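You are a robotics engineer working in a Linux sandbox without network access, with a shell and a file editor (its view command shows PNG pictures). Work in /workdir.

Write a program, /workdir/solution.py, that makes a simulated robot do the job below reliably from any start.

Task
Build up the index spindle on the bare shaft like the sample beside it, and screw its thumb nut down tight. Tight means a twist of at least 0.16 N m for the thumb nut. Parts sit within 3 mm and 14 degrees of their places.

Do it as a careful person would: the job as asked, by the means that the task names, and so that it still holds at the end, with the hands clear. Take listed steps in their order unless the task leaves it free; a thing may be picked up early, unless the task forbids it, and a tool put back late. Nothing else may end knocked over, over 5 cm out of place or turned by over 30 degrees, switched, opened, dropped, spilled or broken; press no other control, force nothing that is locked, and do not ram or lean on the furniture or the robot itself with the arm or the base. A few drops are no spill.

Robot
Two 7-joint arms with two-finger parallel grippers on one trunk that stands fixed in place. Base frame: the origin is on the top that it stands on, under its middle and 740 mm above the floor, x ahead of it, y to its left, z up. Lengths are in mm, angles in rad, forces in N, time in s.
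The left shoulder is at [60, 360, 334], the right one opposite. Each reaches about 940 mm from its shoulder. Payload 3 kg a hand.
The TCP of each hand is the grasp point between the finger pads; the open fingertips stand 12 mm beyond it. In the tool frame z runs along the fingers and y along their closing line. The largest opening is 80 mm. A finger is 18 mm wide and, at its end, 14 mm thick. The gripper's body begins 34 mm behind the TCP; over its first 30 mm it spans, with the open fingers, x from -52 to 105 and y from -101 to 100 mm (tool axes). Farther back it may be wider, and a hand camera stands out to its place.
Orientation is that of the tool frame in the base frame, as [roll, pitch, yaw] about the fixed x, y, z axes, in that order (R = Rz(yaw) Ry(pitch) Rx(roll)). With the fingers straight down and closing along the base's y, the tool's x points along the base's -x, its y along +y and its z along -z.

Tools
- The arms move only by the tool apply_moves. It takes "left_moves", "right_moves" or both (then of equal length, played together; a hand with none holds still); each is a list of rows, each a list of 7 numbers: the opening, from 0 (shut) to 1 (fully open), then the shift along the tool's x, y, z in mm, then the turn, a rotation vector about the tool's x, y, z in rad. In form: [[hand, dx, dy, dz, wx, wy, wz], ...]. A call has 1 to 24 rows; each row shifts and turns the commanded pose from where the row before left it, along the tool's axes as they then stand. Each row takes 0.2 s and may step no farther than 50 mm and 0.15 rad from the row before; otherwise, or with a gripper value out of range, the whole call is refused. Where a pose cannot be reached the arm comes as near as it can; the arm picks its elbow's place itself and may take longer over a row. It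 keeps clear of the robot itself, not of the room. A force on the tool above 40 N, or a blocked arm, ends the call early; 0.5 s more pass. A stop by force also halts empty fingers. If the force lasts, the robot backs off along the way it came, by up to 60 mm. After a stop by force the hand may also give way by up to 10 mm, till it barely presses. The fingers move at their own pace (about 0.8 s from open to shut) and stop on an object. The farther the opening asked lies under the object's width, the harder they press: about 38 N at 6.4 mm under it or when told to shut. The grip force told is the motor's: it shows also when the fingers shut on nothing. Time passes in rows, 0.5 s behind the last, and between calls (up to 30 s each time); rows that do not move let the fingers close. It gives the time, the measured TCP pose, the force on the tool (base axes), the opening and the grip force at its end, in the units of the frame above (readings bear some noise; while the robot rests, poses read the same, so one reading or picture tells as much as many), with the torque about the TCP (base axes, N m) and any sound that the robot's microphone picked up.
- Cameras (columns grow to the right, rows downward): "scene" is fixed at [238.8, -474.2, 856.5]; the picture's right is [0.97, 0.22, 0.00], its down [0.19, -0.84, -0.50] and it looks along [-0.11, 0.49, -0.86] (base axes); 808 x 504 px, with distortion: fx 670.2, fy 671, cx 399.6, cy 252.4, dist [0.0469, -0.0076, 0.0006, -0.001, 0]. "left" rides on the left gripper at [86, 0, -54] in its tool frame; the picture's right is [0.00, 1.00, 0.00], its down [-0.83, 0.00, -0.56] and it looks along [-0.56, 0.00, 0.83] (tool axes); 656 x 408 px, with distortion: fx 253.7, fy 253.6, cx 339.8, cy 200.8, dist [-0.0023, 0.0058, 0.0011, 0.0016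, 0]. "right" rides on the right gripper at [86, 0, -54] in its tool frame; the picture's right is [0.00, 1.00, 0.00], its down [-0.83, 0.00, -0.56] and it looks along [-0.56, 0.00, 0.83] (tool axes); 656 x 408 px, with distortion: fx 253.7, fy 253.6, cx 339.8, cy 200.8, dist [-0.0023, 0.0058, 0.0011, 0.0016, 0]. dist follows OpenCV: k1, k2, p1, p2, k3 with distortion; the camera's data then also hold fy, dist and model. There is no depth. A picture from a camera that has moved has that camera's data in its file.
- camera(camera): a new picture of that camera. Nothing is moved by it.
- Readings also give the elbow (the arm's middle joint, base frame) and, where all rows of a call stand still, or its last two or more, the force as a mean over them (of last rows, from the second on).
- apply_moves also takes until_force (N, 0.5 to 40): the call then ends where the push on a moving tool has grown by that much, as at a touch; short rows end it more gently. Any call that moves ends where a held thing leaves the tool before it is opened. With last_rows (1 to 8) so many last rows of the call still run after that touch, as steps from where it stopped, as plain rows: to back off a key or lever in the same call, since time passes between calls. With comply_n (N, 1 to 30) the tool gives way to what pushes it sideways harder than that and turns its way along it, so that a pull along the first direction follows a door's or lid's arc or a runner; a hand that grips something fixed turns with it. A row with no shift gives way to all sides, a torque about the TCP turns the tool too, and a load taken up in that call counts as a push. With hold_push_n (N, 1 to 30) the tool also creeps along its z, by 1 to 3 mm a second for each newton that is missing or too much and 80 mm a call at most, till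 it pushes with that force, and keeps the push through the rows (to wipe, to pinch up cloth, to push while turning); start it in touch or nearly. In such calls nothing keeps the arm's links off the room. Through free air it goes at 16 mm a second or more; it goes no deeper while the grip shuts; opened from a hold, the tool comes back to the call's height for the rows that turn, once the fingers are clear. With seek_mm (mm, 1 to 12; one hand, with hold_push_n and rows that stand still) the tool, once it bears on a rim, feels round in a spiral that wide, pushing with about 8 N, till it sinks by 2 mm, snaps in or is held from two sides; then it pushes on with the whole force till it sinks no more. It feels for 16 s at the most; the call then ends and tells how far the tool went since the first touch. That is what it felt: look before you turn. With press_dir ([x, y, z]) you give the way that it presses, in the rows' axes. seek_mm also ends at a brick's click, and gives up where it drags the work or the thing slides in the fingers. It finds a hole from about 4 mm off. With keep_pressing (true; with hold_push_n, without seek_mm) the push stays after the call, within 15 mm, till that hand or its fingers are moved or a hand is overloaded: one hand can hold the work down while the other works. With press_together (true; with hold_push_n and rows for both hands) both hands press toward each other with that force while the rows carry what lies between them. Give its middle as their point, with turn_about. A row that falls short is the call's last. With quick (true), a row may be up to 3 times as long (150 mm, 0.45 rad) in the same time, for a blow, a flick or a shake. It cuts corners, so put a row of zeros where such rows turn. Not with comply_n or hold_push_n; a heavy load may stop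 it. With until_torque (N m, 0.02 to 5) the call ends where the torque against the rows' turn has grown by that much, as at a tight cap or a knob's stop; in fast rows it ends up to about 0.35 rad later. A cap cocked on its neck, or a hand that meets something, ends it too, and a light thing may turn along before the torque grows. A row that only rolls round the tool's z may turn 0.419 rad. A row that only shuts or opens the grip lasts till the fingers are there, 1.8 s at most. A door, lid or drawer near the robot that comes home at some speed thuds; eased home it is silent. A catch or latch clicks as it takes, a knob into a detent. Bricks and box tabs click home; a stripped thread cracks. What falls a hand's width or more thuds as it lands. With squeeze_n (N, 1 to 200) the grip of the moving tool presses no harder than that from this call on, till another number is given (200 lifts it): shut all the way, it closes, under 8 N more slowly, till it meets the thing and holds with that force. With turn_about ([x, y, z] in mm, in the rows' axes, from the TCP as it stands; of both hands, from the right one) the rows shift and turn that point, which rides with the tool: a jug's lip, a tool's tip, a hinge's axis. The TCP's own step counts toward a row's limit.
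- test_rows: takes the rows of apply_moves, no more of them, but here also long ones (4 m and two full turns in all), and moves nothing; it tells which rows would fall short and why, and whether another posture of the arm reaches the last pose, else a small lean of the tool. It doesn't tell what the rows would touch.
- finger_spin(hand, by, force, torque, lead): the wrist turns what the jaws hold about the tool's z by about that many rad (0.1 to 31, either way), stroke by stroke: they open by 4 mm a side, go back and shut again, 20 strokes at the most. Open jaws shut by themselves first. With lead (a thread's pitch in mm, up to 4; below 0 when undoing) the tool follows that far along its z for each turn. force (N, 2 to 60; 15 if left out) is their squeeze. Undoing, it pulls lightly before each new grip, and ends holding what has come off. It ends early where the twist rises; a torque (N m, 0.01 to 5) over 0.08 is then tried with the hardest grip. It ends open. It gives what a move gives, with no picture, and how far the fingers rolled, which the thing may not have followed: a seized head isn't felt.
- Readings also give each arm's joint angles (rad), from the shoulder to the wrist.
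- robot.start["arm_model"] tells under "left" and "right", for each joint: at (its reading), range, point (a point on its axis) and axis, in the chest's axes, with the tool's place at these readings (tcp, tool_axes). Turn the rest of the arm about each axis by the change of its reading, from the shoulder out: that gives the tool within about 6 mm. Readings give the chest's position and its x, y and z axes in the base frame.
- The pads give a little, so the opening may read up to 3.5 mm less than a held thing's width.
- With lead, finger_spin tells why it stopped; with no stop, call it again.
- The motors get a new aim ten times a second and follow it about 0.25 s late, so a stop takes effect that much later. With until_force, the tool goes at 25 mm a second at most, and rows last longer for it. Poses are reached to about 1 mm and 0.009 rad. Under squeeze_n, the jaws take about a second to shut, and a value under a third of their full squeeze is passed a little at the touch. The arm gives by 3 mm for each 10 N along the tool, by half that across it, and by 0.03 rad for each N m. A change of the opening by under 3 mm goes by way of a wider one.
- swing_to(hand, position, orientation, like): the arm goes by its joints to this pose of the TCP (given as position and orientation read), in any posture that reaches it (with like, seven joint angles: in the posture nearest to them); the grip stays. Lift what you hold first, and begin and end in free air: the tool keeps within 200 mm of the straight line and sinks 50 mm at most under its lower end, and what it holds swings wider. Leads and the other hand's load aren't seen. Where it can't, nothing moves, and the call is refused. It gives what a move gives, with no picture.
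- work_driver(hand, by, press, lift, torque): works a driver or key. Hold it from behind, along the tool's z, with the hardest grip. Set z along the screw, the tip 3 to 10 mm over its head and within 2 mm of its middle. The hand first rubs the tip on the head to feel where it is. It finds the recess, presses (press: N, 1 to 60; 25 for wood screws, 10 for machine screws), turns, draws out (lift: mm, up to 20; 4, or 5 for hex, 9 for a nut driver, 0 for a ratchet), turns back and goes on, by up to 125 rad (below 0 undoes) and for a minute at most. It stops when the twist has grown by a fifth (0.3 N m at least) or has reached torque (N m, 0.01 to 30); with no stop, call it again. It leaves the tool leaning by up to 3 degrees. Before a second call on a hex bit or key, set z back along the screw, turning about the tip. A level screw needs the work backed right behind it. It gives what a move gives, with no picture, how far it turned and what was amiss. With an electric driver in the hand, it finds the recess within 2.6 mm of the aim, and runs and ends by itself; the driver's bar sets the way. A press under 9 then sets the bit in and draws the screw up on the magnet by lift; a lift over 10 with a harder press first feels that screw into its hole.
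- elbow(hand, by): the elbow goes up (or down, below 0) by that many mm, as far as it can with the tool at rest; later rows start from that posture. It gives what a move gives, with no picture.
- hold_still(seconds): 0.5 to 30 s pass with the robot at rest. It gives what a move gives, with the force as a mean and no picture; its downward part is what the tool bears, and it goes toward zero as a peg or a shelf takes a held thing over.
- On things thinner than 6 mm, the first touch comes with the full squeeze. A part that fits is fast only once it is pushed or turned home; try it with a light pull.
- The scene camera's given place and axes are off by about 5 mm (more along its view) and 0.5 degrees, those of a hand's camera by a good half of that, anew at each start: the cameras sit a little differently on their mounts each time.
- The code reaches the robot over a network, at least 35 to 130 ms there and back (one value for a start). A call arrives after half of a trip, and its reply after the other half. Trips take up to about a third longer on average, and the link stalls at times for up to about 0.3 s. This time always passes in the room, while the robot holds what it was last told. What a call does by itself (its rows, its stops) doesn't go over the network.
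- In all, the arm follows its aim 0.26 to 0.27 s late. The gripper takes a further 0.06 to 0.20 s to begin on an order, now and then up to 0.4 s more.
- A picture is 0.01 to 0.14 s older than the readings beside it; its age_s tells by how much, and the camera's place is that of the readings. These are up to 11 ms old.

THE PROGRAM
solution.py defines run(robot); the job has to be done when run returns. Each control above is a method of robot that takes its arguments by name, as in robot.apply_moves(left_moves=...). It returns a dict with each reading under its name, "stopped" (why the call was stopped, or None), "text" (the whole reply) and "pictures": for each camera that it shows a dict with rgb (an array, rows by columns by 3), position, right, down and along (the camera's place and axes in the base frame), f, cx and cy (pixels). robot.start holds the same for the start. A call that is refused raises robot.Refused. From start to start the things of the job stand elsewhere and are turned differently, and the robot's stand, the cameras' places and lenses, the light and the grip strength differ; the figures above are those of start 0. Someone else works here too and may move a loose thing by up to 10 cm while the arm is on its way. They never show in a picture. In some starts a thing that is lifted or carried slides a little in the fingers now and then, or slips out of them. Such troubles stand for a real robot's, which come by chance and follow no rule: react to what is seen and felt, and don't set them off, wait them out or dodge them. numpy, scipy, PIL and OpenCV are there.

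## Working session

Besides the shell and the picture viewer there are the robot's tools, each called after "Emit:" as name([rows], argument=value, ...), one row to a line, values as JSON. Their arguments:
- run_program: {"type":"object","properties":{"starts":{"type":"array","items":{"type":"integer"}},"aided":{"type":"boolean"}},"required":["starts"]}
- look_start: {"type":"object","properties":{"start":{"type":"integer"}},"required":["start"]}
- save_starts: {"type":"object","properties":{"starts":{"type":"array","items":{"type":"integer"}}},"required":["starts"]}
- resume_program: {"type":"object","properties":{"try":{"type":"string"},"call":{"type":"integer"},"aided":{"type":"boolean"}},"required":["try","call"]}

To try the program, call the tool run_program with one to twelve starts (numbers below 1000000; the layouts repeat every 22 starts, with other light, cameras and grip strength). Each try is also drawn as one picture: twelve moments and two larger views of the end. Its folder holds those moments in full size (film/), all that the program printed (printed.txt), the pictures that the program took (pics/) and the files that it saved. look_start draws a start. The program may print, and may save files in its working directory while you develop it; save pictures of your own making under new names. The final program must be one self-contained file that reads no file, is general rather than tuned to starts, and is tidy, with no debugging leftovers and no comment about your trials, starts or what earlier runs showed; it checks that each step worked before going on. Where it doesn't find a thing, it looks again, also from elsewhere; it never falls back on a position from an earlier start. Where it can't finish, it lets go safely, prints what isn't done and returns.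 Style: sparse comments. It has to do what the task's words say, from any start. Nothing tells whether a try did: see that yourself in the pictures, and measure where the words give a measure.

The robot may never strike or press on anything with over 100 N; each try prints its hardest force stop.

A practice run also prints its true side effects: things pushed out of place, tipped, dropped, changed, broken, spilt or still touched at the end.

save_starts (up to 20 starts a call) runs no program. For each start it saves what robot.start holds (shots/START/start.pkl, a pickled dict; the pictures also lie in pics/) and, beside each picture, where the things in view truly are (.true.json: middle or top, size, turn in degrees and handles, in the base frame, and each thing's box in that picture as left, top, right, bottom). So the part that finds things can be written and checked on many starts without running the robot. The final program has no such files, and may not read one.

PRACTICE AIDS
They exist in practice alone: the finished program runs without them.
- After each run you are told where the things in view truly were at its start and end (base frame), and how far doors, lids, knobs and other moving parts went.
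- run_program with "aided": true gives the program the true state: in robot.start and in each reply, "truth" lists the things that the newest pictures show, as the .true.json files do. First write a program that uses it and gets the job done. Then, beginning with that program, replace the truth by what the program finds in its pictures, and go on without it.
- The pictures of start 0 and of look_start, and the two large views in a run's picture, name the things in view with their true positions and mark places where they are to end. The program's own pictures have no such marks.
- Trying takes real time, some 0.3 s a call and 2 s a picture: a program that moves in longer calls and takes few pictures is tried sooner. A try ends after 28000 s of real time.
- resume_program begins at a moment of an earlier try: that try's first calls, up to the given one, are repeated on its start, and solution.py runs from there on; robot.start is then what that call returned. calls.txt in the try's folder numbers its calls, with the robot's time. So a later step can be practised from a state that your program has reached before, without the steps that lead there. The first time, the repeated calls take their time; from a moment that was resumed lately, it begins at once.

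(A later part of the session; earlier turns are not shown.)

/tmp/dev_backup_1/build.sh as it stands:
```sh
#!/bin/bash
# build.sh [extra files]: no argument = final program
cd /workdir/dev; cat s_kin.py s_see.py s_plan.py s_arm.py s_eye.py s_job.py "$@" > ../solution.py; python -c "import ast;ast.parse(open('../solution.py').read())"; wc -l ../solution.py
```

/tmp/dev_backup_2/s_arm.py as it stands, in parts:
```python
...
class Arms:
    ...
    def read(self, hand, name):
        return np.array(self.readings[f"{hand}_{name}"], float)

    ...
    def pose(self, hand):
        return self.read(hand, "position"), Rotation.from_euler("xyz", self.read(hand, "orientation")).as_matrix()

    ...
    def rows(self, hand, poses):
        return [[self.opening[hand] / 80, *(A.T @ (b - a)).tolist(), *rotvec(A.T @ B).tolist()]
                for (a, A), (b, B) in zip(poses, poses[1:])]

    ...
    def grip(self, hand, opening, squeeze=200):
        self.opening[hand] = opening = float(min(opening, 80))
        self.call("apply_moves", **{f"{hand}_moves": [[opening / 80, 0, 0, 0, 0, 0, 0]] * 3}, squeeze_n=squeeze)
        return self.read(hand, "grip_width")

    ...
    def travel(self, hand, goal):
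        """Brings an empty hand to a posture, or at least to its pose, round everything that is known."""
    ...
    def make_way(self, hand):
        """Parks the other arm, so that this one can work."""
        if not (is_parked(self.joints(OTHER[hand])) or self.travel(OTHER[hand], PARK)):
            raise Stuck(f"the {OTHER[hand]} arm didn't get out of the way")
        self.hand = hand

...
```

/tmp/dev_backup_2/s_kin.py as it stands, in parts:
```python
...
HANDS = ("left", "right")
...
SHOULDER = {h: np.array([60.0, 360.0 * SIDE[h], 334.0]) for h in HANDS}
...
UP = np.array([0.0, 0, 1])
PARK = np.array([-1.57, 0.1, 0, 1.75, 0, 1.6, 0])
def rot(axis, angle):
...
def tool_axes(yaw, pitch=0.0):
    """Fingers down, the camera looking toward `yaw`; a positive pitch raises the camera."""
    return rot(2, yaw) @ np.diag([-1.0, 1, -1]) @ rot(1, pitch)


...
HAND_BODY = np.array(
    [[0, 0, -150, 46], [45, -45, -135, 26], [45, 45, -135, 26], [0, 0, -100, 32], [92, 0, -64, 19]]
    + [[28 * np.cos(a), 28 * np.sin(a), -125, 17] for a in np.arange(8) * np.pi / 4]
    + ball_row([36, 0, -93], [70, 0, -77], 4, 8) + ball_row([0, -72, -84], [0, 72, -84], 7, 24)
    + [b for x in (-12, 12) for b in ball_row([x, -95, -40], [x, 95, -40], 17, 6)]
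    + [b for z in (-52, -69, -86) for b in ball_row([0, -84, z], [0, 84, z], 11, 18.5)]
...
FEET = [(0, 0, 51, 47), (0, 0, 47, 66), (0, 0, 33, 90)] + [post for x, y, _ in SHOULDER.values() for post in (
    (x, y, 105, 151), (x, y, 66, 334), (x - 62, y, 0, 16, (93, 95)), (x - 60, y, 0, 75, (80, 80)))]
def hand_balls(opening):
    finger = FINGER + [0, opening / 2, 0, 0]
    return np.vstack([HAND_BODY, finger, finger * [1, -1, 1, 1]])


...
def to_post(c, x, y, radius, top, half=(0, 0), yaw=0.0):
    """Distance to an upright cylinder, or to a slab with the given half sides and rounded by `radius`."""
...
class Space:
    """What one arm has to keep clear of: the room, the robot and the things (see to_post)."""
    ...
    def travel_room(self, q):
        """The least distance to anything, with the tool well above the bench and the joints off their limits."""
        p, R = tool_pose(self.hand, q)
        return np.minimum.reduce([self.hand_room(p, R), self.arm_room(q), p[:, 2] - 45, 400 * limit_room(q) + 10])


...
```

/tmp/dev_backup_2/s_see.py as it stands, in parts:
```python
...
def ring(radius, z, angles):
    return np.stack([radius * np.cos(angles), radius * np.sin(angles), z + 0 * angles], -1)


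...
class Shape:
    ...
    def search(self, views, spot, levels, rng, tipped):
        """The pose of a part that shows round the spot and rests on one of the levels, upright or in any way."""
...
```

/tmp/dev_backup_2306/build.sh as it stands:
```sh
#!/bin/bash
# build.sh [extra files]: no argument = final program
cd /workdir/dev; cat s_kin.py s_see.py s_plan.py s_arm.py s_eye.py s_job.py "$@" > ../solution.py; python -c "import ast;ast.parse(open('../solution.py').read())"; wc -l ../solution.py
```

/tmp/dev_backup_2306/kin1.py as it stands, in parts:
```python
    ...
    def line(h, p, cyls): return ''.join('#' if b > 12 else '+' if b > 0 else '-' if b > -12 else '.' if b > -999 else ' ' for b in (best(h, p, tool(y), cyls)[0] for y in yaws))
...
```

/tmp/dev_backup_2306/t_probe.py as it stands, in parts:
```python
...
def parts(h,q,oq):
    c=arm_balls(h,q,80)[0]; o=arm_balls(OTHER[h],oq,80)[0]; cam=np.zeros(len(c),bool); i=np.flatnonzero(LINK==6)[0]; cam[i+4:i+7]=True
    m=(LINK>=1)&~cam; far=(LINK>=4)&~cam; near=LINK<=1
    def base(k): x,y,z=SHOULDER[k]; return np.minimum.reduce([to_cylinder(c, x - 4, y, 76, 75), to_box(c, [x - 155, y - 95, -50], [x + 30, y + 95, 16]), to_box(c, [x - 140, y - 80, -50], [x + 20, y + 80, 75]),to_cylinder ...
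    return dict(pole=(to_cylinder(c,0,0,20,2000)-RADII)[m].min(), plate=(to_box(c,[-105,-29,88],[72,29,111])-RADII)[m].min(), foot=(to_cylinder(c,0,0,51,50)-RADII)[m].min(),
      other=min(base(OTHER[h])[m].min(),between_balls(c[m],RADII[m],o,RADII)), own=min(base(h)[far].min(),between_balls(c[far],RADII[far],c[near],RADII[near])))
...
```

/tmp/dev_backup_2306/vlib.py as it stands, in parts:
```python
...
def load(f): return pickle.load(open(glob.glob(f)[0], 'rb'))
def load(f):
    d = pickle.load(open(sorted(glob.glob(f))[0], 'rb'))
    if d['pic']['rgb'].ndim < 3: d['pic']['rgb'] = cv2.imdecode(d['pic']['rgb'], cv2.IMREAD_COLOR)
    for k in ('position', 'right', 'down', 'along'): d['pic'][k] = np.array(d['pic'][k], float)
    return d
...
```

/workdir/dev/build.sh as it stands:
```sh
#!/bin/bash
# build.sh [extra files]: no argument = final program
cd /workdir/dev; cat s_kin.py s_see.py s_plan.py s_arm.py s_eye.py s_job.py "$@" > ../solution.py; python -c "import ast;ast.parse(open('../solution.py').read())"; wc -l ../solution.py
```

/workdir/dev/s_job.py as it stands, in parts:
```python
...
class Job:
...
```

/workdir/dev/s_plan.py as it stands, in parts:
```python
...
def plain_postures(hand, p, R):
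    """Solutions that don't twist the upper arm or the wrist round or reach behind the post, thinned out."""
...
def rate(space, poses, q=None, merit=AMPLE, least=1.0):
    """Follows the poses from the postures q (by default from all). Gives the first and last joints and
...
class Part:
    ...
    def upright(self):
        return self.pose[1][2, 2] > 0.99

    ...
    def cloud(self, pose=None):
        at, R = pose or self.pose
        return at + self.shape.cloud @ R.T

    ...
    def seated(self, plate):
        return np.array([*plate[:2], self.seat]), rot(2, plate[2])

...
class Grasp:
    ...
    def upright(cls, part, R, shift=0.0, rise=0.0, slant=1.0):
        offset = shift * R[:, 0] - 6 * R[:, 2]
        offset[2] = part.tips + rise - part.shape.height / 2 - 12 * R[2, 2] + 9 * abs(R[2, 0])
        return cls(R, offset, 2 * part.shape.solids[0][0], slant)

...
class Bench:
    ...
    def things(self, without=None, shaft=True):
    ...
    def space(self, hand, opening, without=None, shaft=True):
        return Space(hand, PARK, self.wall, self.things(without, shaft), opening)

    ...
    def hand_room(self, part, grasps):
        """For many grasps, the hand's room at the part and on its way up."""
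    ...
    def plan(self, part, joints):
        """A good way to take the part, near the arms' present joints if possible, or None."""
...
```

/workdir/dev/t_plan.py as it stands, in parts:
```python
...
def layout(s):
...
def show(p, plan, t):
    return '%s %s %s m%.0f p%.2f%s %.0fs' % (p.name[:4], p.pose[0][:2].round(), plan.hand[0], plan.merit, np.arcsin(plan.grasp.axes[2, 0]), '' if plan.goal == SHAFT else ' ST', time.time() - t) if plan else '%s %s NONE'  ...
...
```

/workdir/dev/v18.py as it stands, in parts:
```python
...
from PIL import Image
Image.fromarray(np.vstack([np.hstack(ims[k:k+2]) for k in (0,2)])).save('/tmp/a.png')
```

Emit:
run_program(starts=[2], aided=true)

```text
start 2: the program ran to its end; ended at 97 s after 57 calls; force stops 0; side effects: none; picture: runs/031_start2/film.png
truly, at the start (base frame, mm): toothed pulley middle [221.0, -146.0, 10.0], turned 48.0 degrees; slotted disc middle [269.0, 90.0, 7.0], turned 66.0 degrees; shaft spacer middle [144.0, 191.0, 7.0], turned 148.0 degrees; sensor flag middle [201.0, 182.0, 7.0], turned -84.0 degrees; thumb nut middle [290.0, -41.0, 7.0], turned 3.0 degrees; spindle base middle [155.0, 50.0, 56.0], turned -90.0 degrees
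truly, at the end (base frame, mm): toothed pulley middle [221.0, -146.0, 10.0], turned 48.0 degrees; slotted disc middle [269.0, 90.0, 7.0], turned 66.0 degrees; shaft spacer middle [144.0, 191.0, 7.0], turned 148.0 degrees; sensor flag middle [201.0, 182.0, 7.0], turned -84.0 degrees; thumb nut middle [290.0, -41.0, 7.0], turned 3.0 degrees; spindle base middle [155.0, 50.0, 56.0], turned -90.0 degrees
right -110.0 0.0 no -inf
right -110.0 0.5 no -inf
right -110.0 0.9 no -inf
right -110.0 -0.55 no -inf
right -90.0 0.0 no -17.049768902710127
right -90.0 0.5 no -inf
right -90.0 -0.55 no -inf
right -65.0 0.0 no -17.049768902710184
right -65.0 0.5 no -inf
right -65 0.9 m15 ["r=126 robot's body body -1 fing 12", "r=126 robot's body body -1 fing 15", "r=126 robot's body body -1 fing 21"]
right -65.0 1.3 no -inf
right -65 -0.55 m20 ["r=125 robot's body body 4 fing 12", "r=125 robot's body body 4 fing 14", "r=125 robot's body body 4 fing 20"]
right -40.0 0.0 no -17.049768902710213
right -40.0 0.5 no -inf
right -40 0.9 m20 ["r=126 robot's body body -1 fing 12", "r=126 robot's body body -1 fing 15", "r=126 robot's body body -1 fing 21"]
right -40.0 1.3 no -inf
right -40 -0.55 m20 ["r=125 robot's body body 4 fing 12", "r=125 robot's body body 4 fing 14", "r=125 robot's body body 4 fing 20"]
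left -110.0 0.5 no -inf
left -110.0 0.9 no -inf
left -110.0 1.3 no -inf
left -110.0 -0.55 no -2.978737491740848
left -90.0 0.5 no -inf
left -90.0 0.9 no -inf
left -90.0 1.3 no -inf
left -90.0 -0.55 no -inf
left -65.0 0.5 no -inf
left -65 0.9 m20 ["r=125 robot's body body -2 fing 11", "r=125 robot's body body -2 fing 14", "r=125 robot's body body -2 fing 20"]
left -65.0 1.3 no -inf
left -65 -0.55 m-4 ['r=146 he shoulder) body 25 fing 33', 'r=146 he shoulder) body 25 fing 35', 'r=146 he shoulder) body 25 fing 40']
left -40.0 0.5 no -inf
left -40 0.9 m20 ["r=126 robot's body body -1 fing 12", "r=126 robot's body body -1 fing 15", "r=126 robot's body body -1 fing 21"]
left -40.0 1.3 no -inf
left -40 -0.55 m-2 ['r=146 he shoulder) body 25 fing 33', 'r=146 he shoulder) body 25 fing 35', 'r=146 he shoulder) body 25 fing 40']
```

```bash
cd /workdir/dev; cat > e14.py <<'E'


import re, pickle
np.set_printoptions(suppress=True, precision=1, linewidth=200)
def run(robot):
    job = Job(robot); a = job.arms; b = job.bench; b.wall = 446.; out = []; rng = np.random.default_rng(0)
    h = 'right'; a.make_way(h); C = np.array([60, 360, 0.]); ang = np.radians(-50); d = np.array([np.cos(ang), np.sin(ang), 0])
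    for pitch in (0.9, -0.55):
        R0 = tool_axes(ang if pitch > 0 else ang + np.pi, pitch); p = C + 200 * d + 70 * UP
        Q = plain_postures(h, p + 120 * UP, R0); sp = Space(h, PARK, 446, [], 40); m = rate(sp, [(p + 120 * UP, R0), (p, R0), (p - 30 * d, R0)], Q, least=-20)[2]
        m = np.where(a.space(h).travel_room(Q) > 5, m, -np.inf); print(m.max(), a.travel(h, Q[m.argmax()]))
        for opening in (80, 0):
            a.grip(h, opening)
            for n in range(130):
                R = rot(2, rng.uniform(-1, 1)) @ R0 @ rot(1, rng.uniform(-.3, .6) if pitch > 0 else rng.uniform(-.6, .2)) @ rot(0, rng.uniform(-.6, .6)); p = C + 220 * d + rng.uniform(20, 70) * UP
                t = robot.test_rows(**{h + '_moves': a.rows(h, [a.pose(h), (p, R)] + [(p - d * s, R) for s in np.arange(1, 24) * 6])})['text']
                k = re.search(r'\(row (\d+): ([^;]*); short by ([0-9.]+) mm and ([0-9.]+)', t)
                if k and int(k[1]) > 1: out.append(dict(p=p - d * (6 * (int(k[1]) - 1) - float(k[3])), R=R, why=k[2], opening=opening, short=float(k[3]), rad=float(k[4]), d=d))
    pickle.dump(out, open('probe.pkl', 'wb')); print(len(out))
E
./build.sh e14.py
```

```text
1644 ../solution.py
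```

Emit:
run_program(starts=[2], aided=true)

```text
start 2: the program ran to its end; ended at 56 s after 535 calls; force stops 0; side effects: none; picture: runs/032_start2/film.png
truly, at the start (base frame, mm): toothed pulley middle [221.0, -146.0, 10.0], turned 48.0 degrees; slotted disc middle [269.0, 90.0, 7.0], turned 66.0 degrees; shaft spacer middle [144.0, 191.0, 7.0], turned 148.0 degrees; sensor flag middle [201.0, 182.0, 7.0], turned -84.0 degrees; thumb nut middle [290.0, -41.0, 7.0], turned 3.0 degrees; spindle base middle [155.0, 50.0, 56.0], turned -90.0 degrees
truly, at the end (base frame, mm): toothed pulley middle [221.0, -146.0, 10.0], turned 48.0 degrees; slotted disc middle [269.0, 90.0, 7.0], turned 66.0 degrees; shaft spacer middle [144.0, 191.0, 7.0], turned 148.0 degrees; sensor flag middle [201.0, 182.0, 7.0], turned -84.0 degrees; thumb nut middle [290.0, -41.0, 7.0], turned 3.0 degrees
20.0 True
20.0 True
498
```

```bash
cd /workdir/dev; cat > t_probe7.py <<'E'
for f in ('s_kin', 's_see', 's_plan'): exec(open(f + '.py').read())
import pickle, collections
np.set_printoptions(suppress=True, precision=0, linewidth=220)
D = pickle.load(open('../runs/032_start2/probe.pkl', 'rb')); print(collections.Counter((d['why'], d['opening']) for d in D))
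D = [d for d in D if 'body' in d['why']]
for d in D:
    B = hand_balls(d['opening']); c = d['p'] + B[:, :3] @ d['R'].T; room = to_post(c, 60, 360, 101, 146) - B[:, 3]
    d['body'], d['fing'], d['r'] = room[:len(HAND_BODY)].min(), room[len(HAND_BODY):].min(), np.hypot(*(d['p'][:2] - (60, 360)))
for op in (80, 0):
    E = sorted([d for d in D if d['opening'] == op], key=lambda d: d['fing'])
    for k in ('fing', 'body', 'r', 'short'): print(op, k, np.array([d[k] for d in E[:45]]))
    print('max body', np.sort([d['body'] for d in E])[-30:])
E
python t_probe7.py
```

```text
Counter({("the arm would meet the robot's body", 80): 249, ("the arm would meet the robot's body", 0): 243, ('joint 6 at its end (1 is at the shoulder)', 80): 1, ('joint 5 at its end (1 is at the shoulder)', 80): 1, ('the arm would meet the other arm', 80): 1, ('joint 5 at its end (1 is at the shoulder)', 0): 1, ('joint 2, 6 at its end (1 is at the shoulder)', 0): 1, ('the arm would meet the other arm', 0): 1})
80 fing [-32. -24. -23. -22. -20. -19. -16. -14. -14. -13. -12.  -8.  -6.  -5.  -4.  -4.  -3.  -3.  -1.  -1.  -0.   0.   0.   0.   1.   1.   1.   2.   3.   3.   4.   4.   4.   4.   4.   4.   4.   4.   4.   4.   5.   5.   5.
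   5.   5.]
80 body [ 13.  14.   5.   4.  16.   2.  12.  13.   6.   5.   1.   4.   8.  17.   9.  19.   6.  26.   6.  23.   3.  22.   4.   6.   5.  31.   6.  -1.  32.   7.  48.  36. -11.   2.   6.   3.  16.  45.  43.  43.  50.  23.  48.
   7.  46.]
80 r [ 91.  98. 103. 113.  97. 108. 124. 123.  98. 115. 119. 104. 134. 101. 129. 130. 113. 139. 134. 139. 144. 132. 104. 118. 140. 138. 124. 151. 133. 151. 119. 129. 154. 120. 127. 142. 131. 114. 133. 131. 123. 126. 133.
 133. 127.]
80 short [9. 4. 9. 7. 9. 8. 6. 5. 4. 3. 7. 4. 4. 7. 5. 6. 7. 3. 4. 9. 8. 8. 4. 6. 4. 8. 6. 3. 3. 9. 7. 5. 6. 8. 9. 6. 7. 8. 3. 7. 5. 8. 3. 3. 3.]
max body [41. 42. 43. 43. 43. 44. 44. 44. 45. 45. 45. 45. 45. 45. 45. 46. 46. 47. 47. 48. 48. 48. 48. 48. 49. 49. 50. 50. 50. 51.]
0 fing [-11.  -9.  -9.  -6.  -5.  -4.  -4.  -3.  -3.  -3.  -2.  -2.  -1.   0.   1.   2.   3.   3.   3.   3.   3.   4.   4.   4.   5.   5.   5.   5.   5.   5.   6.   6.   6.   6.   6.   6.   6.   6.   6.   6.   6.   6.   6.
   6.   6.]
0 body [ 9.  7.  6.  4.  6.  6. 17.  5. 13. 17. 27.  5.  1. 38. 22.  0. 14.  5.  7. 37.  7. 36.  3. 38. 21. 13. 36. 37. 21. 32. 44. 47. 36. 48. 34. 33. 44. 36. 14. 32. 32. 16.  5. 27. 16.]
0 r [106. 107. 106. 110. 110. 113. 111. 114. 113. 114. 114. 115. 114. 116. 116. 118. 118. 118. 119. 118. 119. 119. 121. 119. 121. 121. 120. 120. 120. 121. 120. 120. 122. 120. 121. 121. 120. 120. 120. 123. 123. 121. 121.
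 123. 122.]
0 short [6. 7. 6. 4. 4. 7. 5. 8. 7. 8. 8. 9. 8. 4. 4. 6. 6. 6. 7. 6. 7. 7. 9. 7. 3. 3. 8. 8. 8. 3. 8. 8. 4. 8. 3. 3. 8. 8. 8. 5. 5. 3. 3. 5. 4.]
max body [32. 33. 33. 33. 34. 34. 35. 36. 36. 36. 36. 37. 37. 37. 37. 37. 38. 38. 38. 38. 39. 40. 42. 44. 44. 44. 47. 48. 48. 49.]
```

```bash
cd /workdir/dev; cat >> t_probe7.py <<'E'
import matplotlib
E
python -c "import matplotlib" 2>&1 | tail -1; sed -i '$d' t_probe7.py; cat > t_probe8.py <<'E'
exec(open('t_probe7.py').read().split('for op in')[0])
im = np.full((700, 1300, 3), 255, np.uint8)
def P(r, z, k): return int(k * 650 + (r - 50) * 5), int(650 - z * 5)
for k in (0, 1):
    for r in range(50, 171, 10): cv2.line(im, P(r, 0, k), P(r, 130, k), (220, 220, 220)); cv2.putText(im, str(r), P(r - 2, -5, k), 0, .4, (0, 0, 0))
    for z in range(0, 131, 10): cv2.line(im, P(50, z, k), P(170, z, k), (220, 220, 220)); cv2.putText(im, str(z), P(171, z, k), 0, .4, (0, 0, 0))
for d in D:
    o = d['opening'] / 2; pts = np.array([(x, s * (o + y), 12) for x in (-9, 9) for y in (0, 14) for s in (-1, 1)]); c = d['p'] + pts @ d['R'].T
    r = np.hypot(c[:, 0] - 60, c[:, 1] - 360); j = r.argmin()
    cv2.circle(im, P(r[j], c[j, 2], int(o > 0)), 3, (0, 0, 255) if d['body'] > 20 else (255, 160, 0), -1)
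cv2.imwrite('/tmp/a.png', im)
for d in sorted(D, key=lambda d: d['fing'])[:14]: print(d['opening'], d['p'], (d['R'].T @ -d['d'] * 100), d['R'][2] * 100, d['short'], d['rad'], round(d['fing']), round(d['body']))
E
python t_probe8.py
```

```text
ModuleNotFoundError: No module named 'matplotlib'
Counter({("the arm would meet the robot's body", 80): 249, ("the arm would meet the robot's body", 0): 243, ('joint 6 at its end (1 is at the shoulder)', 80): 1, ('joint 5 at its end (1 is at the shoulder)', 80): 1, ('the arm would meet the other arm', 80): 1, ('joint 5 at its end (1 is at the shoulder)', 0): 1, ('joint 2, 6 at its end (1 is at the shoulder)', 0): 1, ('the arm would meet the other arm', 0): 1})
80 [118. 290.  20.] [13. 45. 89.] [ 99.  -5. -12.] 9.0 0.0 -32 13
80 [123. 285.  23.] [ 25. -40.  88.] [ 97.   8. -24.] 4.0 0.0 -24 14
80 [126. 281.  20.] [-52.  45.  72.] [-84. -13. -53.] 9.0 0.0 -23 5
80 [133. 273.  24.] [41. 60. 68.] [ 91. -22. -35.] 7.0 0.0 -22 4
80 [122. 286.  24.] [ 23. -31.  92.] [ 97.   8. -22.] 9.0 0.0 -20 16
80 [129. 277.  27.] [42. 46. 78.] [ 91. -17. -39.] 8.0 0.0 -19 2
80 [140. 265.  21.] [-43. -68.  59.] [-86.  10. -51.] 6.0 0.0 -16 12
80 [139. 266.  30.] [-57. -63.  53.] [-80.  25. -55.] 5.0 0.0 -14 13
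80 [123. 285.  22.] [-55. -19.  82.] [-84.  15. -53.] 4.0 0.0 -14 6
80 [134. 272.  30.] [-67. -47.  58.] [-73.  32. -60.] 3.0 0.0 -13 5
80 [136. 269.  24.] [51. 51. 70.] [ 86. -23. -45.] 7.0 0.0 -12 1
0 [128. 279.  20.] [-52. -41.  74.] [-84.   8. -54.] 6.0 0.0 -11 9
0 [129. 278.  23.] [-60. -35.  72.] [-79.  20. -57.] 7.0 0.0 -9 7
0 [128. 279.  21.] [-65.   9.  75.] [-76.  -2. -65.] 6.0 0.0 -9 6
```

View /tmp/a.png

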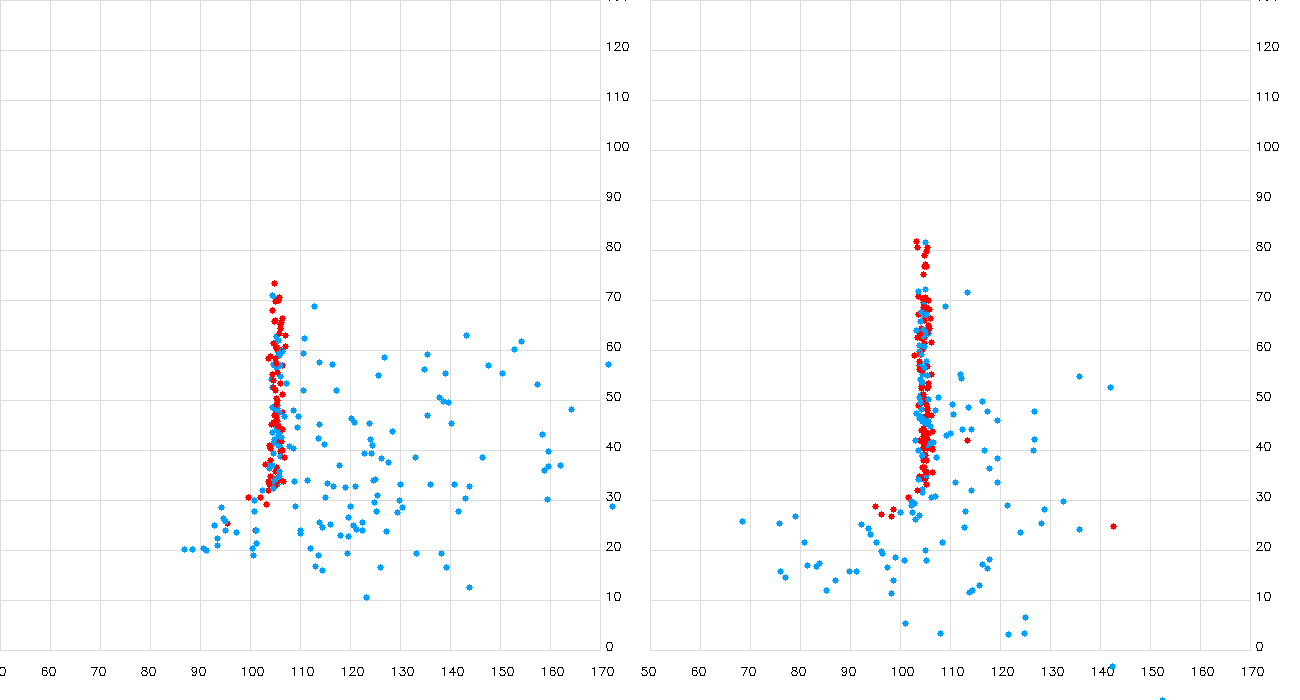

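```bash
cd /workdir/dev; cat > t_mc.py <<'E'
from t_plan import *
from t_tip import tipped_pose, rest
REAL = FEET[:1] + [post for x, y, _ in SHOULDER.values() for post in ((x, y, 72, 140), (x - 62, y, 0, 16, (93, 95)))]
def free(b, p): 
    c = p.cloud(); return min(to_post(c, *t).min() for t in b.things(p) + REAL) > 2 and c[:, 0].max() < 446 and c[:, 0].min() > -50
def easy(b, p):
    G = [Grasp.upright(p, tool_axes(y, t)) for y in np.arange(24) * np.pi / 12 for t in (0, .25, -.25, .5, -.45)]
    return (b.hand_room(p, G) > 2.9).sum()
if __name__ == '__main__':
  rng = np.random.default_rng(int(sys.argv[1])); L = {s: s for s in range(22) if s != 18}; n = hard = 0; t0 = time.time(); out = []
  while time.time() - t0 < float(sys.argv[2]):
    s = int(rng.choice(list(L))); b = layout(s) or layout(s + 22); k = rng.integers(5); p = b.parts[k]
    for q in b.parts[:k]: q.pose = q.seated(b.spindle)
    at, R = p.pose
    while True:
        p.pose = at + ring(rng.uniform(50, 100), 0, rng.uniform(0, 6.283)), R
        if free(b, p): break
    n += 1; e = easy(b, p)
    if e > 25: continue
    t = time.time(); plan = b.plan(p, {h: PARK.copy() for h in HANDS}); hard += 1
    if plan is None or plan.merit < 4:
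        c = p.pose[0]; out.append((s, k, p.pose)); pickle.dump(out, open('/tmp/mc%s.pkl' % sys.argv[1], 'wb'))
        print(n, hard, s, 'by', b.spindle[1], show(p, plan, t), 'easy', e, 'r_arm %.0f r_post %.0f' % (np.hypot(c[0] - 60, abs(c[1]) - 360), np.hypot(*c[:2])), flush=True)
  print('total', n, hard)
E
export OMP_NUM_THREADS=1; (python t_mc.py 1 1100 > /tmp/mc1.txt 2>&1 &); (python t_mc.py 2 1100 > /tmp/mc2.txt 2>&1 &); ./build.sh d_log.py
```

```text
1783 ../solution.py
```

Emit:
run_program(starts=[44,45,46,47,49,53,55,56,57,60,63], aided=true)

```text
start 44: the program ran to its end; ended at 591 s after 350 calls; force stops 0; side effects: none; picture: runs/033_start44/film.png
truly, at the start (base frame, mm): toothed pulley middle [57.0, -216.0, 10.0], turned -58.0 degrees; slotted disc middle [145.0, -199.0, 7.0], turned -67.0 degrees; shaft spacer middle [285.0, 166.0, 7.0], turned 31.0 degrees; sensor flag middle [96.0, 197.0, 7.0], turned 161.0 degrees; thumb nut middle [199.0, 137.0, 7.0], turned 13.0 degrees; spindle base middle [155.0, 0.0, 56.0], turned -90.0 degrees
truly, at the end (base frame, mm): toothed pulley middle [151.0, -2.0, 46.0], turned -94.0 degrees; slotted disc middle [151.0, -2.0, 63.0], turned -94.0 degrees; shaft spacer middle [152.0, -2.0, 77.0], turned 107.0 degrees; sensor flag middle [159.0, -2.0, 90.0], turned -94.0 degrees; thumb nut middle [152.0, -2.0, 105.0], turned 16.0 degrees; spindle base middle [152.0, -2.0, 56.0], turned -94.0 degrees
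49 survey [154.9  -0. ] 179.9 [255.2 259.9] 446.0 pdsft missing []
196  thread pulley True tries 2
543  spin right True 16 strokes -0.01
581  twists True [0.11, 0.09, 0.16, 0.17, 0.21, 0.2, 0.21, 0.23, 0.14, 0.15, 0.12, 0.08, 0.06, 0.03, 0.0, 0.07, 0.19, 0.24, 0.3] grip 27.0
586 TIGHT [151.7  -1.5  97.6] t0 y175 err [-0.3  0.5 -0.4] y-0 T0
The spindle is built and its thumb nut is tight.

start 45: the program ran to its end; ended at 589 s after 345 calls; force stops 0; side effects: none; picture: runs/033_start45/film.png
truly, at the start (base frame, mm): toothed pulley middle [235.0, 69.0, 10.0], turned 19.0 degrees; slotted disc middle [347.0, -16.0, 7.0], turned 33.0 degrees; shaft spacer middle [187.0, -174.0, 7.0], turned -140.0 degrees; sensor flag middle [159.0, 214.0, 7.0], turned -68.0 degrees; thumb nut middle [130.0, -229.0, 7.0], turned 86.0 degrees; spindle base middle [155.0, 0.0, 56.0], turned -90.0 degrees
truly, at the end (base frame, mm): toothed pulley middle [155.0, 0.0, 46.0], turned -93.0 degrees; slotted disc middle [155.0, 0.0, 63.0], turned -90.0 degrees; shaft spacer middle [155.0, 0.0, 77.0], turned -140.0 degrees; sensor flag middle [163.0, 0.0, 90.0], turned -91.0 degrees; thumb nut middle [155.0, 0.0, 105.0], turned 53.0 degrees; spindle base middle [155.0, 0.0, 56.0], turned -90.0 degrees
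46 survey [154.8  -0. ] 180.0 [254.4 259.8] 446.0 pdsft missing []
554  spin left True 16 strokes 0.01
579  twists True [0.2, 0.15, 0.24, 0.22, 0.25] grip 33.7
584 TIGHT [154.6  -0.4  97.4] t0 y180 err [-0.4 -0.4 -0.6] y-0 T0
The spindle is built and its thumb nut is tight.

start 46: the program ran to its end; ended at 524 s after 319 calls; force stops 0; side effects: none; picture: runs/033_start46/film.png
truly, at the start (base frame, mm): toothed pulley middle [221.0, -146.0, 10.0], turned 48.0 degrees; slotted disc middle [269.0, 90.0, 7.0], turned 66.0 degrees; shaft spacer middle [144.0, 191.0, 7.0], turned 148.0 degrees; sensor flag middle [201.0, 182.0, 7.0], turned -84.0 degrees; thumb nut middle [290.0, -41.0, 7.0], turned 3.0 degrees; spindle base middle [155.0, 50.0, 56.0], turned -90.0 degrees
truly, at the end (base frame, mm): toothed pulley middle [155.0, 50.0, 46.0], turned -91.0 degrees; slotted disc middle [155.0, 50.0, 63.0], turned -91.0 degrees; shaft spacer middle [155.0, 49.0, 77.0], turned 146.0 degrees; sensor flag middle [163.0, 49.0, 90.0], turned -92.0 degrees; thumb nut middle [156.0, 50.0, 105.0], turned 12.0 degrees; spindle base middle [156.0, 50.0, 56.0], turned -91.0 degrees
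50 survey [154.9  50. ] 180.0 [254.9 310.1] 446.0 pdsft missing []
309  thread flag True tries 2
487  spin right True 16 strokes -0.04
514  twists True [0.03, -0.02, 0.06, 0.06, 0.08, 0.09, 0.12, 0.16, 0.15, 0.21, 0.26, 0.23] grip 31.3
519 TIGHT [155.3  49.5  97.1] t0 y179 err [-0.7 -0.5 -0.9] y-0 T0
The spindle is built and its thumb nut is tight.

start 47: the program ran to its end; ended at 668 s after 386 calls; force stops 0; side effects: none; picture: runs/033_start47/film.png
truly, at the start (base frame, mm): toothed pulley middle [221.0, -138.0, 10.0], turned 60.0 degrees; slotted disc middle [178.0, -212.0, 7.0], turned 89.0 degrees; shaft spacer middle [174.0, 244.0, 7.0], turned 160.0 degrees; sensor flag middle [41.0, 146.0, 7.0], turned 147.0 degrees; thumb nut middle [314.0, 43.0, 7.0], turned 121.0 degrees; spindle base middle [155.0, 100.0, 56.0], turned -90.0 degrees
truly, at the end (base frame, mm): slotted disc middle [156.0, 100.0, 63.0], turned -91.0 degrees; shaft spacer middle [156.0, 100.0, 77.0], turned 158.0 degrees; sensor flag middle [163.0, 100.0, 90.0], turned -90.0 degrees; thumb nut middle [155.0, 100.0, 105.0], turned -150.0 degrees; spindle base middle [155.0, 100.0, 56.0], turned -90.0 degrees
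45 survey [154.8  99.9] 180.0 [255.  359.6] 446.0 pdsft missing []
175  moved disc [ 178.2 -212.2    0. ] [ 248.7 -221.2    0. ] t0 y-6 err [-0.3 -0.2  0. ] y-0 T0
631  spin right True 17 strokes 0.1
659  twists True [0.12, 0.12, 0.18, 0.09, 0.05, -0.03, 0.06, 0.2, 0.19, 0.22, 0.25, 0.25] grip 39.4
664 TIGHT [155.2 100.2  97.5] t0 y179 err [ 0.2  0.2 -0.5] y0 T0
The spindle is built and its thumb nut is tight.

start 49: the program ran to its end; ended at 736 s after 403 calls; force stops 0; side effects: none; picture: runs/033_start49/film.png
truly, at the start (base frame, mm): toothed pulley middle [310.0, -59.0, 10.0], turned 65.0 degrees; slotted disc middle [112.0, -129.0, 7.0], turned -115.0 degrees; shaft spacer middle [162.0, 255.0, 7.0], turned 71.0 degrees; thumb nut middle [30.0, -165.0, 7.0], turned -174.0 degrees; spindle base middle [155.0, 0.0, 56.0], turned -90.0 degrees
truly, at the end (base frame, mm): toothed pulley middle [154.0, 0.0, 46.0], turned -92.0 degrees; slotted disc middle [154.0, 0.0, 63.0], turned -92.0 degrees; shaft spacer middle [154.0, 0.0, 77.0], turned -15.0 degrees; sensor flag middle [162.0, 0.0, 90.0], turned -90.0 degrees; thumb nut middle [154.0, 0.0, 105.0], turned -95.0 degrees; spindle base middle [154.0, 0.0, 56.0], turned -91.0 degrees
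47 survey [154.7  -0.1] 180.0 [254.8 260. ] 446.0 pdsft missing []
139  SLIPPED at [310.4 -60.6 144.9] 0.0
148  FIND pulley 1 views [305.5 -77.3   0. ] t0 y-32 err [-0.5 -0.3  0. ] y4 T0
266  SLIPPED at [320.2 -39.8  34.5] 0.1
273  FIND spacer 1 views [320.2 -40.8   0. ] t0 y-39 err [0.2 0.2 0. ] y-0 T0
362  RULED OUT flag approach 1438 None
500  RULED OUT thumb nut take 1461 None
538  start nut True tries 1 seeks 1
693  spin left True 16 strokes 0.0
726  twists True [0.02, -0.04, 0.04, 0.14, 0.18, 0.15, 0.16, 0.19, 0.21, 0.23, 0.24, 0.22, 0.2, 0.08, 0.28, 0.48] grip 35.8
732 TIGHT [154.2  -0.   96.9] t0 y180 err [ 0.2 -0.  -1.1] y0 T0
The spindle is built and its thumb nut is tight.

start 53: the program ran to its end; ended at 637 s after 361 calls; force stops 0; side effects: none; picture: runs/033_start53/film.png
truly, at the start (base frame, mm): toothed pulley middle [128.0, 197.0, 10.0], turned -130.0 degrees; slotted disc middle [104.0, -209.0, 7.0], turned -14.0 degrees; shaft spacer middle [245.0, 149.0, 7.0], turned 57.0 degrees; sensor flag middle [266.0, 39.0, 7.0], turned -89.0 degrees; thumb nut middle [302.0, -21.0, 7.0], turned -113.0 degrees; spindle base middle [155.0, 0.0, 56.0], turned -90.0 degrees
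truly, at the end (base frame, mm): toothed pulley middle [154.0, 3.0, 46.0], turned -96.0 degrees; slotted disc middle [154.0, 3.0, 63.0], turned -92.0 degrees; shaft spacer middle [154.0, 3.0, 77.0], turned 53.0 degrees; sensor flag middle [162.0, 3.0, 90.0], turned -94.0 degrees; thumb nut middle [154.0, 3.0, 105.0], turned -94.0 degrees; spindle base middle [154.0, 3.0, 56.0], turned -94.0 degrees
49 survey [154.7  -0. ] 179.9 [255.1 259.8] 446.0 pdsft missing []
308  thread spacer True tries 2
356  moved thumb nut [301.2 -20.7   0. ] [252.  -97.1   0. ] t0 y-84 err [-0.  -0.1  0. ] y0 T0
594  spin left True 16 strokes 0.03
628  twists True [0.17, 0.2, 0.21, 0.19, 0.21, 0.1, 0.1, 0.06, -0.04, -0.12, 0.21, 0.25, 0.2, 0.26] grip 26.5
632 TIGHT [153.7   3.3  96.9] t0 y177 err [-0.3  0.3 -1.1] y0 T0
The spindle is built and its thumb nut is tight.

start 55: the program ran to its end; ended at 587 s after 331 calls; force stops 0; side effects: none; picture: runs/033_start55/film.png
truly, at the start (base frame, mm): toothed pulley middle [199.0, -199.0, 10.0], turned -154.0 degrees; slotted disc middle [312.0, 61.0, 7.0], turned -99.0 degrees; shaft spacer middle [295.0, -28.0, 7.0], turned -82.0 degrees; sensor flag middle [151.0, 215.0, 7.0], turned 14.0 degrees; thumb nut middle [253.0, -221.0, 7.0], turned -179.0 degrees; spindle base middle [155.0, 0.0, 56.0], turned -90.0 degrees
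truly, at the end (base frame, mm): toothed pulley middle [154.0, 1.0, 46.0], turned -93.0 degrees; slotted disc middle [154.0, 1.0, 63.0], turned -91.0 degrees; shaft spacer middle [154.0, 1.0, 77.0], turned -165.0 degrees; sensor flag middle [162.0, 1.0, 90.0], turned -91.0 degrees; thumb nut middle [154.0, 1.0, 105.0], turned -179.0 degrees; spindle base middle [154.0, 1.0, 56.0], turned -92.0 degrees
48 survey [154.9   0. ] 180.0 [254.8 259.7] 446.0 pdsft missing []
236  thread spacer True tries 2
376  start nut True tries 1 seeks 1
548  spin left True 16 strokes 0.0
577  twists True [0.05, 0.07, 0.18, 0.17, 0.14, 0.22, 0.21, 0.17, 0.23, 0.25, 0.28] grip 36.5
582 TIGHT [153.9   1.3  97.3] t0 y178 err [-0.1  0.3 -0.7] y0 T0
The spindle is built and its thumb nut is tight.

start 56: the program ran to its end; ended at 576 s after 348 calls; force stops 0; side effects: none; picture: runs/033_start56/film.png
truly, at the start (base frame, mm): toothed pulley middle [257.0, -207.0, 10.0], turned 112.0 degrees; slotted disc middle [85.0, -165.0, 7.0], turned 96.0 degrees; shaft spacer middle [285.0, 70.0, 7.0], turned -6.0 degrees; sensor flag middle [109.0, 126.0, 7.0], turned -162.0 degrees; thumb nut middle [250.0, 17.0, 7.0], turned -42.0 degrees; spindle base middle [155.0, 0.0, 56.0], turned -90.0 degrees
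truly, at the end (base frame, mm): toothed pulley middle [154.0, -2.0, 46.0], turned -92.0 degrees; slotted disc middle [154.0, -2.0, 63.0], turned -93.0 degrees; shaft spacer middle [154.0, -2.0, 77.0], turned 71.0 degrees; sensor flag middle [162.0, -2.0, 90.0], turned -93.0 degrees; thumb nut middle [154.0, -2.0, 105.0], turned -41.0 degrees; spindle base middle [154.0, -2.0, 56.0], turned -93.0 degrees
49 survey [154.8   0.1] 180.0 [254.6 260. ] 446.0 pdsft missing []
166  moved disc [  84.8 -164.3    0. ] [  11.9 -209.8    0. ] t0 y-5 err [-0.1  0.2  0. ] y1 T0
534  spin right True 16 strokes 0.01
567  twists True [0.16, 0.2, 0.21, 0.25, 0.23, 0.18, 0.22, 0.2, 0.2, 0.21, 0.16, 0.1, 0.12, 0.11, 0.28, 0.25, 0.28] grip 23.4
572 TIGHT [154.3  -1.9  96.8] t0 y178 err [ 0.3  0.1 -1.2] y-0 T0
The spindle is built and its thumb nut is tight.

start 57: the program ran to its end; ended at 819 s after 485 calls; force stops 0; side effects: none; picture: runs/033_start57/film.png
truly, at the start (base frame, mm): toothed pulley middle [58.0, -102.0, 10.0], turned -99.0 degrees; slotted disc middle [201.0, -258.0, 7.0], turned 110.0 degrees; shaft spacer middle [177.0, -93.0, 7.0], turned -52.0 degrees; sensor flag middle [180.0, 139.0, 7.0], turned 11.0 degrees; thumb nut middle [275.0, 60.0, 7.0], turned 14.0 degrees; spindle base middle [155.0, 0.0, 56.0], turned -90.0 degrees
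truly, at the end (base frame, mm): toothed pulley middle [155.0, 0.0, 46.0], turned -90.0 degrees; slotted disc middle [155.0, 0.0, 63.0], turned -90.0 degrees; shaft spacer middle [155.0, 0.0, 77.0], turned -126.0 degrees; sensor flag middle [163.0, 0.0, 90.0], turned -90.0 degrees; thumb nut middle [155.0, 0.0, 105.0], turned -38.0 degrees; spindle base middle [155.0, 0.0, 56.0], turned -90.0 degrees
51 survey [154.9  -0. ] 180.0 [254.9 259.9] 446.0 pdsft missing []
184  SLIPPED at [275.7 -76.4 144.9] 0.0
191  FIND disc 1 views [ 244.3 -148.5   -0. ] t0 y-1 err [ 0.3 -0.5 -0. ] y1 T0
198  moved disc [ 244.3 -148.5   -0. ] [314.5 -81.7   0. ] t0 y-12 err [0.5 0.3 0. ] y-0 T0
219  SLIPPED at [315.5 -81.5 143.1] 0.0
225  FIND disc 1 views [314.1 -82.3  -0. ] t0 y2 err [ 0.1 -0.3 -0. ] y-0 T0
302  SLIPPED at [176.1 -92.7 139.8] 0.2
308  FIND spacer 1 views [138.9 -95.6   0. ] t0 y-34 err [-0.1 -0.6 -7. ] y-0 T180
434  SLIPPED at [275.6  60.  142. ] 0.0
441  FIND thumb nut 1 views [220.2  99.8  -0. ] t0 y-95 err [ 0.2  0.8 -7. ] y-0 T180
481  moved thumb nut [220.2  99.8  -0. ] [220.   99.7  14. ] t180 y-117 err [-0.   0.7  7. ] y-0 T180
525  set down thumb nut [302.1  58.   13.8] t90 y50 err [-4.9  5.  -0.2] y-0 T90
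584  SLIPPED at [300.9  -0.7 107.4] 0.0
591  FIND thumb nut 1 views [289.9 -90.1   0. ] t0 y-66 err [-0.1 -1.1  0. ] y0 T0
775  spin left True 16 strokes -0.05
809  twists True [0.19, 0.19, 0.2, 0.21, 0.23, 0.24, 0.18, 0.22, 0.17, 0.09, 0.05, -0.06, 0.01, 0.22, 0.3, 0.24] grip 43.7
814 TIGHT [154.7  -0.1  96.8] t0 y-180 err [-0.3 -0.1 -1.2] y-0 T0
The spindle is built and its thumb nut is tight.

start 60: the program ran to its end; ended at 546 s after 328 calls; force stops 0; side effects: none; picture: runs/033_start60/film.png
truly, at the start (base frame, mm): toothed pulley middle [180.0, -204.0, 10.0], turned 160.0 degrees; slotted disc middle [342.0, -143.0, 7.0], turned -21.0 degrees; shaft spacer middle [231.0, 89.0, 7.0], turned -28.0 degrees; sensor flag middle [211.0, 170.0, 7.0], turned -45.0 degrees; thumb nut middle [96.0, -143.0, 7.0], turned -30.0 degrees; spindle base middle [155.0, 0.0, 56.0], turned -90.0 degrees
truly, at the end (base frame, mm): toothed pulley middle [154.0, 0.0, 46.0], turned -92.0 degrees; slotted disc middle [154.0, 0.0, 63.0], turned -92.0 degrees; shaft spacer middle [154.0, 0.0, 77.0], turned -28.0 degrees; sensor flag middle [162.0, 0.0, 90.0], turned -90.0 degrees; thumb nut middle [154.0, 0.0, 105.0], turned -24.0 degrees; spindle base middle [154.0, 0.0, 56.0], turned -91.0 degrees
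49 survey [154.9   0.1] 180.0 [254.7 260.1] 446.0 pdsft missing []
293  thread flag True tries 2
510  spin left True 16 strokes 0.01
536  twists True [0.13, 0.0, 0.08, 0.18, 0.19, 0.19, 0.24, 0.25, 0.31] grip 39.7
541 TIGHT [154.2  -0.3  97.3] t0 y179 err [ 0.2 -0.3 -0.7] y-0 T0
The spindle is built and its thumb nut is tight.

start 63: the program ran to its end; ended at 675 s after 386 calls; force stops 0; side effects: none; picture: runs/033_start63/film.png
truly, at the start (base frame, mm): toothed pulley middle [22.0, 126.0, 10.0], turned 70.0 degrees; slotted disc middle [112.0, -46.0, 7.0], turned -48.0 degrees; shaft spacer middle [258.0, 17.0, 7.0], turned -73.0 degrees; sensor flag middle [200.0, -49.0, 7.0], turned 175.0 degrees; thumb nut middle [69.0, -213.0, 7.0], turned 54.0 degrees; spindle base middle [155.0, 100.0, 56.0], turned -90.0 degrees
truly, at the end (base frame, mm): toothed pulley middle [155.0, 100.0, 46.0], turned -91.0 degrees; slotted disc middle [155.0, 100.0, 63.0], turned -91.0 degrees; shaft spacer middle [155.0, 100.0, 77.0], turned -74.0 degrees; sensor flag middle [163.0, 100.0, 90.0], turned -89.0 degrees; thumb nut middle [155.0, 100.0, 105.0], turned -139.0 degrees; spindle base middle [155.0, 100.0, 56.0], turned -90.0 degrees
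47 survey [154.8  99.8] 180.0 [254.9 359.9] 446.0 pdsft missing []
292  moved spacer [257.4  17.6   0. ] [278.9 -64.2   0. ] t0 y103 err [-0.1  0.8  0. ] y-0 T0
644  spin right True 16 strokes 0.02
665  twists True [0.04, 0.13, 0.21, 0.23, 0.23, 0.22, 0.28] grip 23.8
670 TIGHT [154.9  99.9  96.9] t0 y-180 err [-0.1 -0.1 -1.1] y0 T0
The spindle is built and its thumb nut is tight.
```

```bash
cat /tmp/mc1.txt /tmp/mc2.txt
```

```text
29 7 1 by 0.0 thumb nut [  65.42 -247.17] NONE easy 0 r_arm 113 r_post 256
81 23 0 by 0.0 flag [142.27 277.08] NONE easy 0 r_arm 117 r_post 311
97 29 3 by 100.0 spacer [ 98.55 254.  ] NONE easy 0 r_arm 113 r_post 272
107 32 21 by 100.0 spacer [107.25 277.68] NONE easy 0 r_arm 95 r_post 298
131 42 11 by 0.0 flag [136.53 275.  ] NONE easy 0 r_arm 114 r_post 307
160 56 21 by 100.0 spac [-30. 237.] l m2 p0.72 ST 15s easy 6 r_arm 153 r_post 239
178 61 2 by 50.0 spac [123. 262.] r m1 p-0.60 ST 5s easy 0 r_arm 117 r_post 289
190 64 20 by 100.0 thumb nut [138.21 306.02] NONE easy 0 r_arm 95 r_post 336
192 65 20 by 100.0 thumb nut [147.53 288.86] NONE easy 0 r_arm 113 r_post 324
22 6 5 by 0.0 flag [-11. 234.] l m4 p0.92 ST 127s easy 3 r_arm 144 r_post 234
155 40 5 by 0.0 spacer [174.69 306.31] NONE easy 0 r_arm 127 r_post 353
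209 57 5 by 0.0 spacer [181.45 325.17] NONE easy 0 r_arm 126 r_post 372
223 62 15 by 100.0 disc [ 167.16 -336.  ] NONE easy 0 r_arm 110 r_post 375
227 65 21 by 100.0 thumb nut [  57.2  -246.98] NONE easy 0 r_arm 113 r_post 254
234 66 4 by 100.0 pulley [116.49 275.21] NONE easy 0 r_arm 102 r_post 299
240 68 11 by 0.0 flag [185.69 294.56] NONE easy 0 r_arm 142 r_post 348
```

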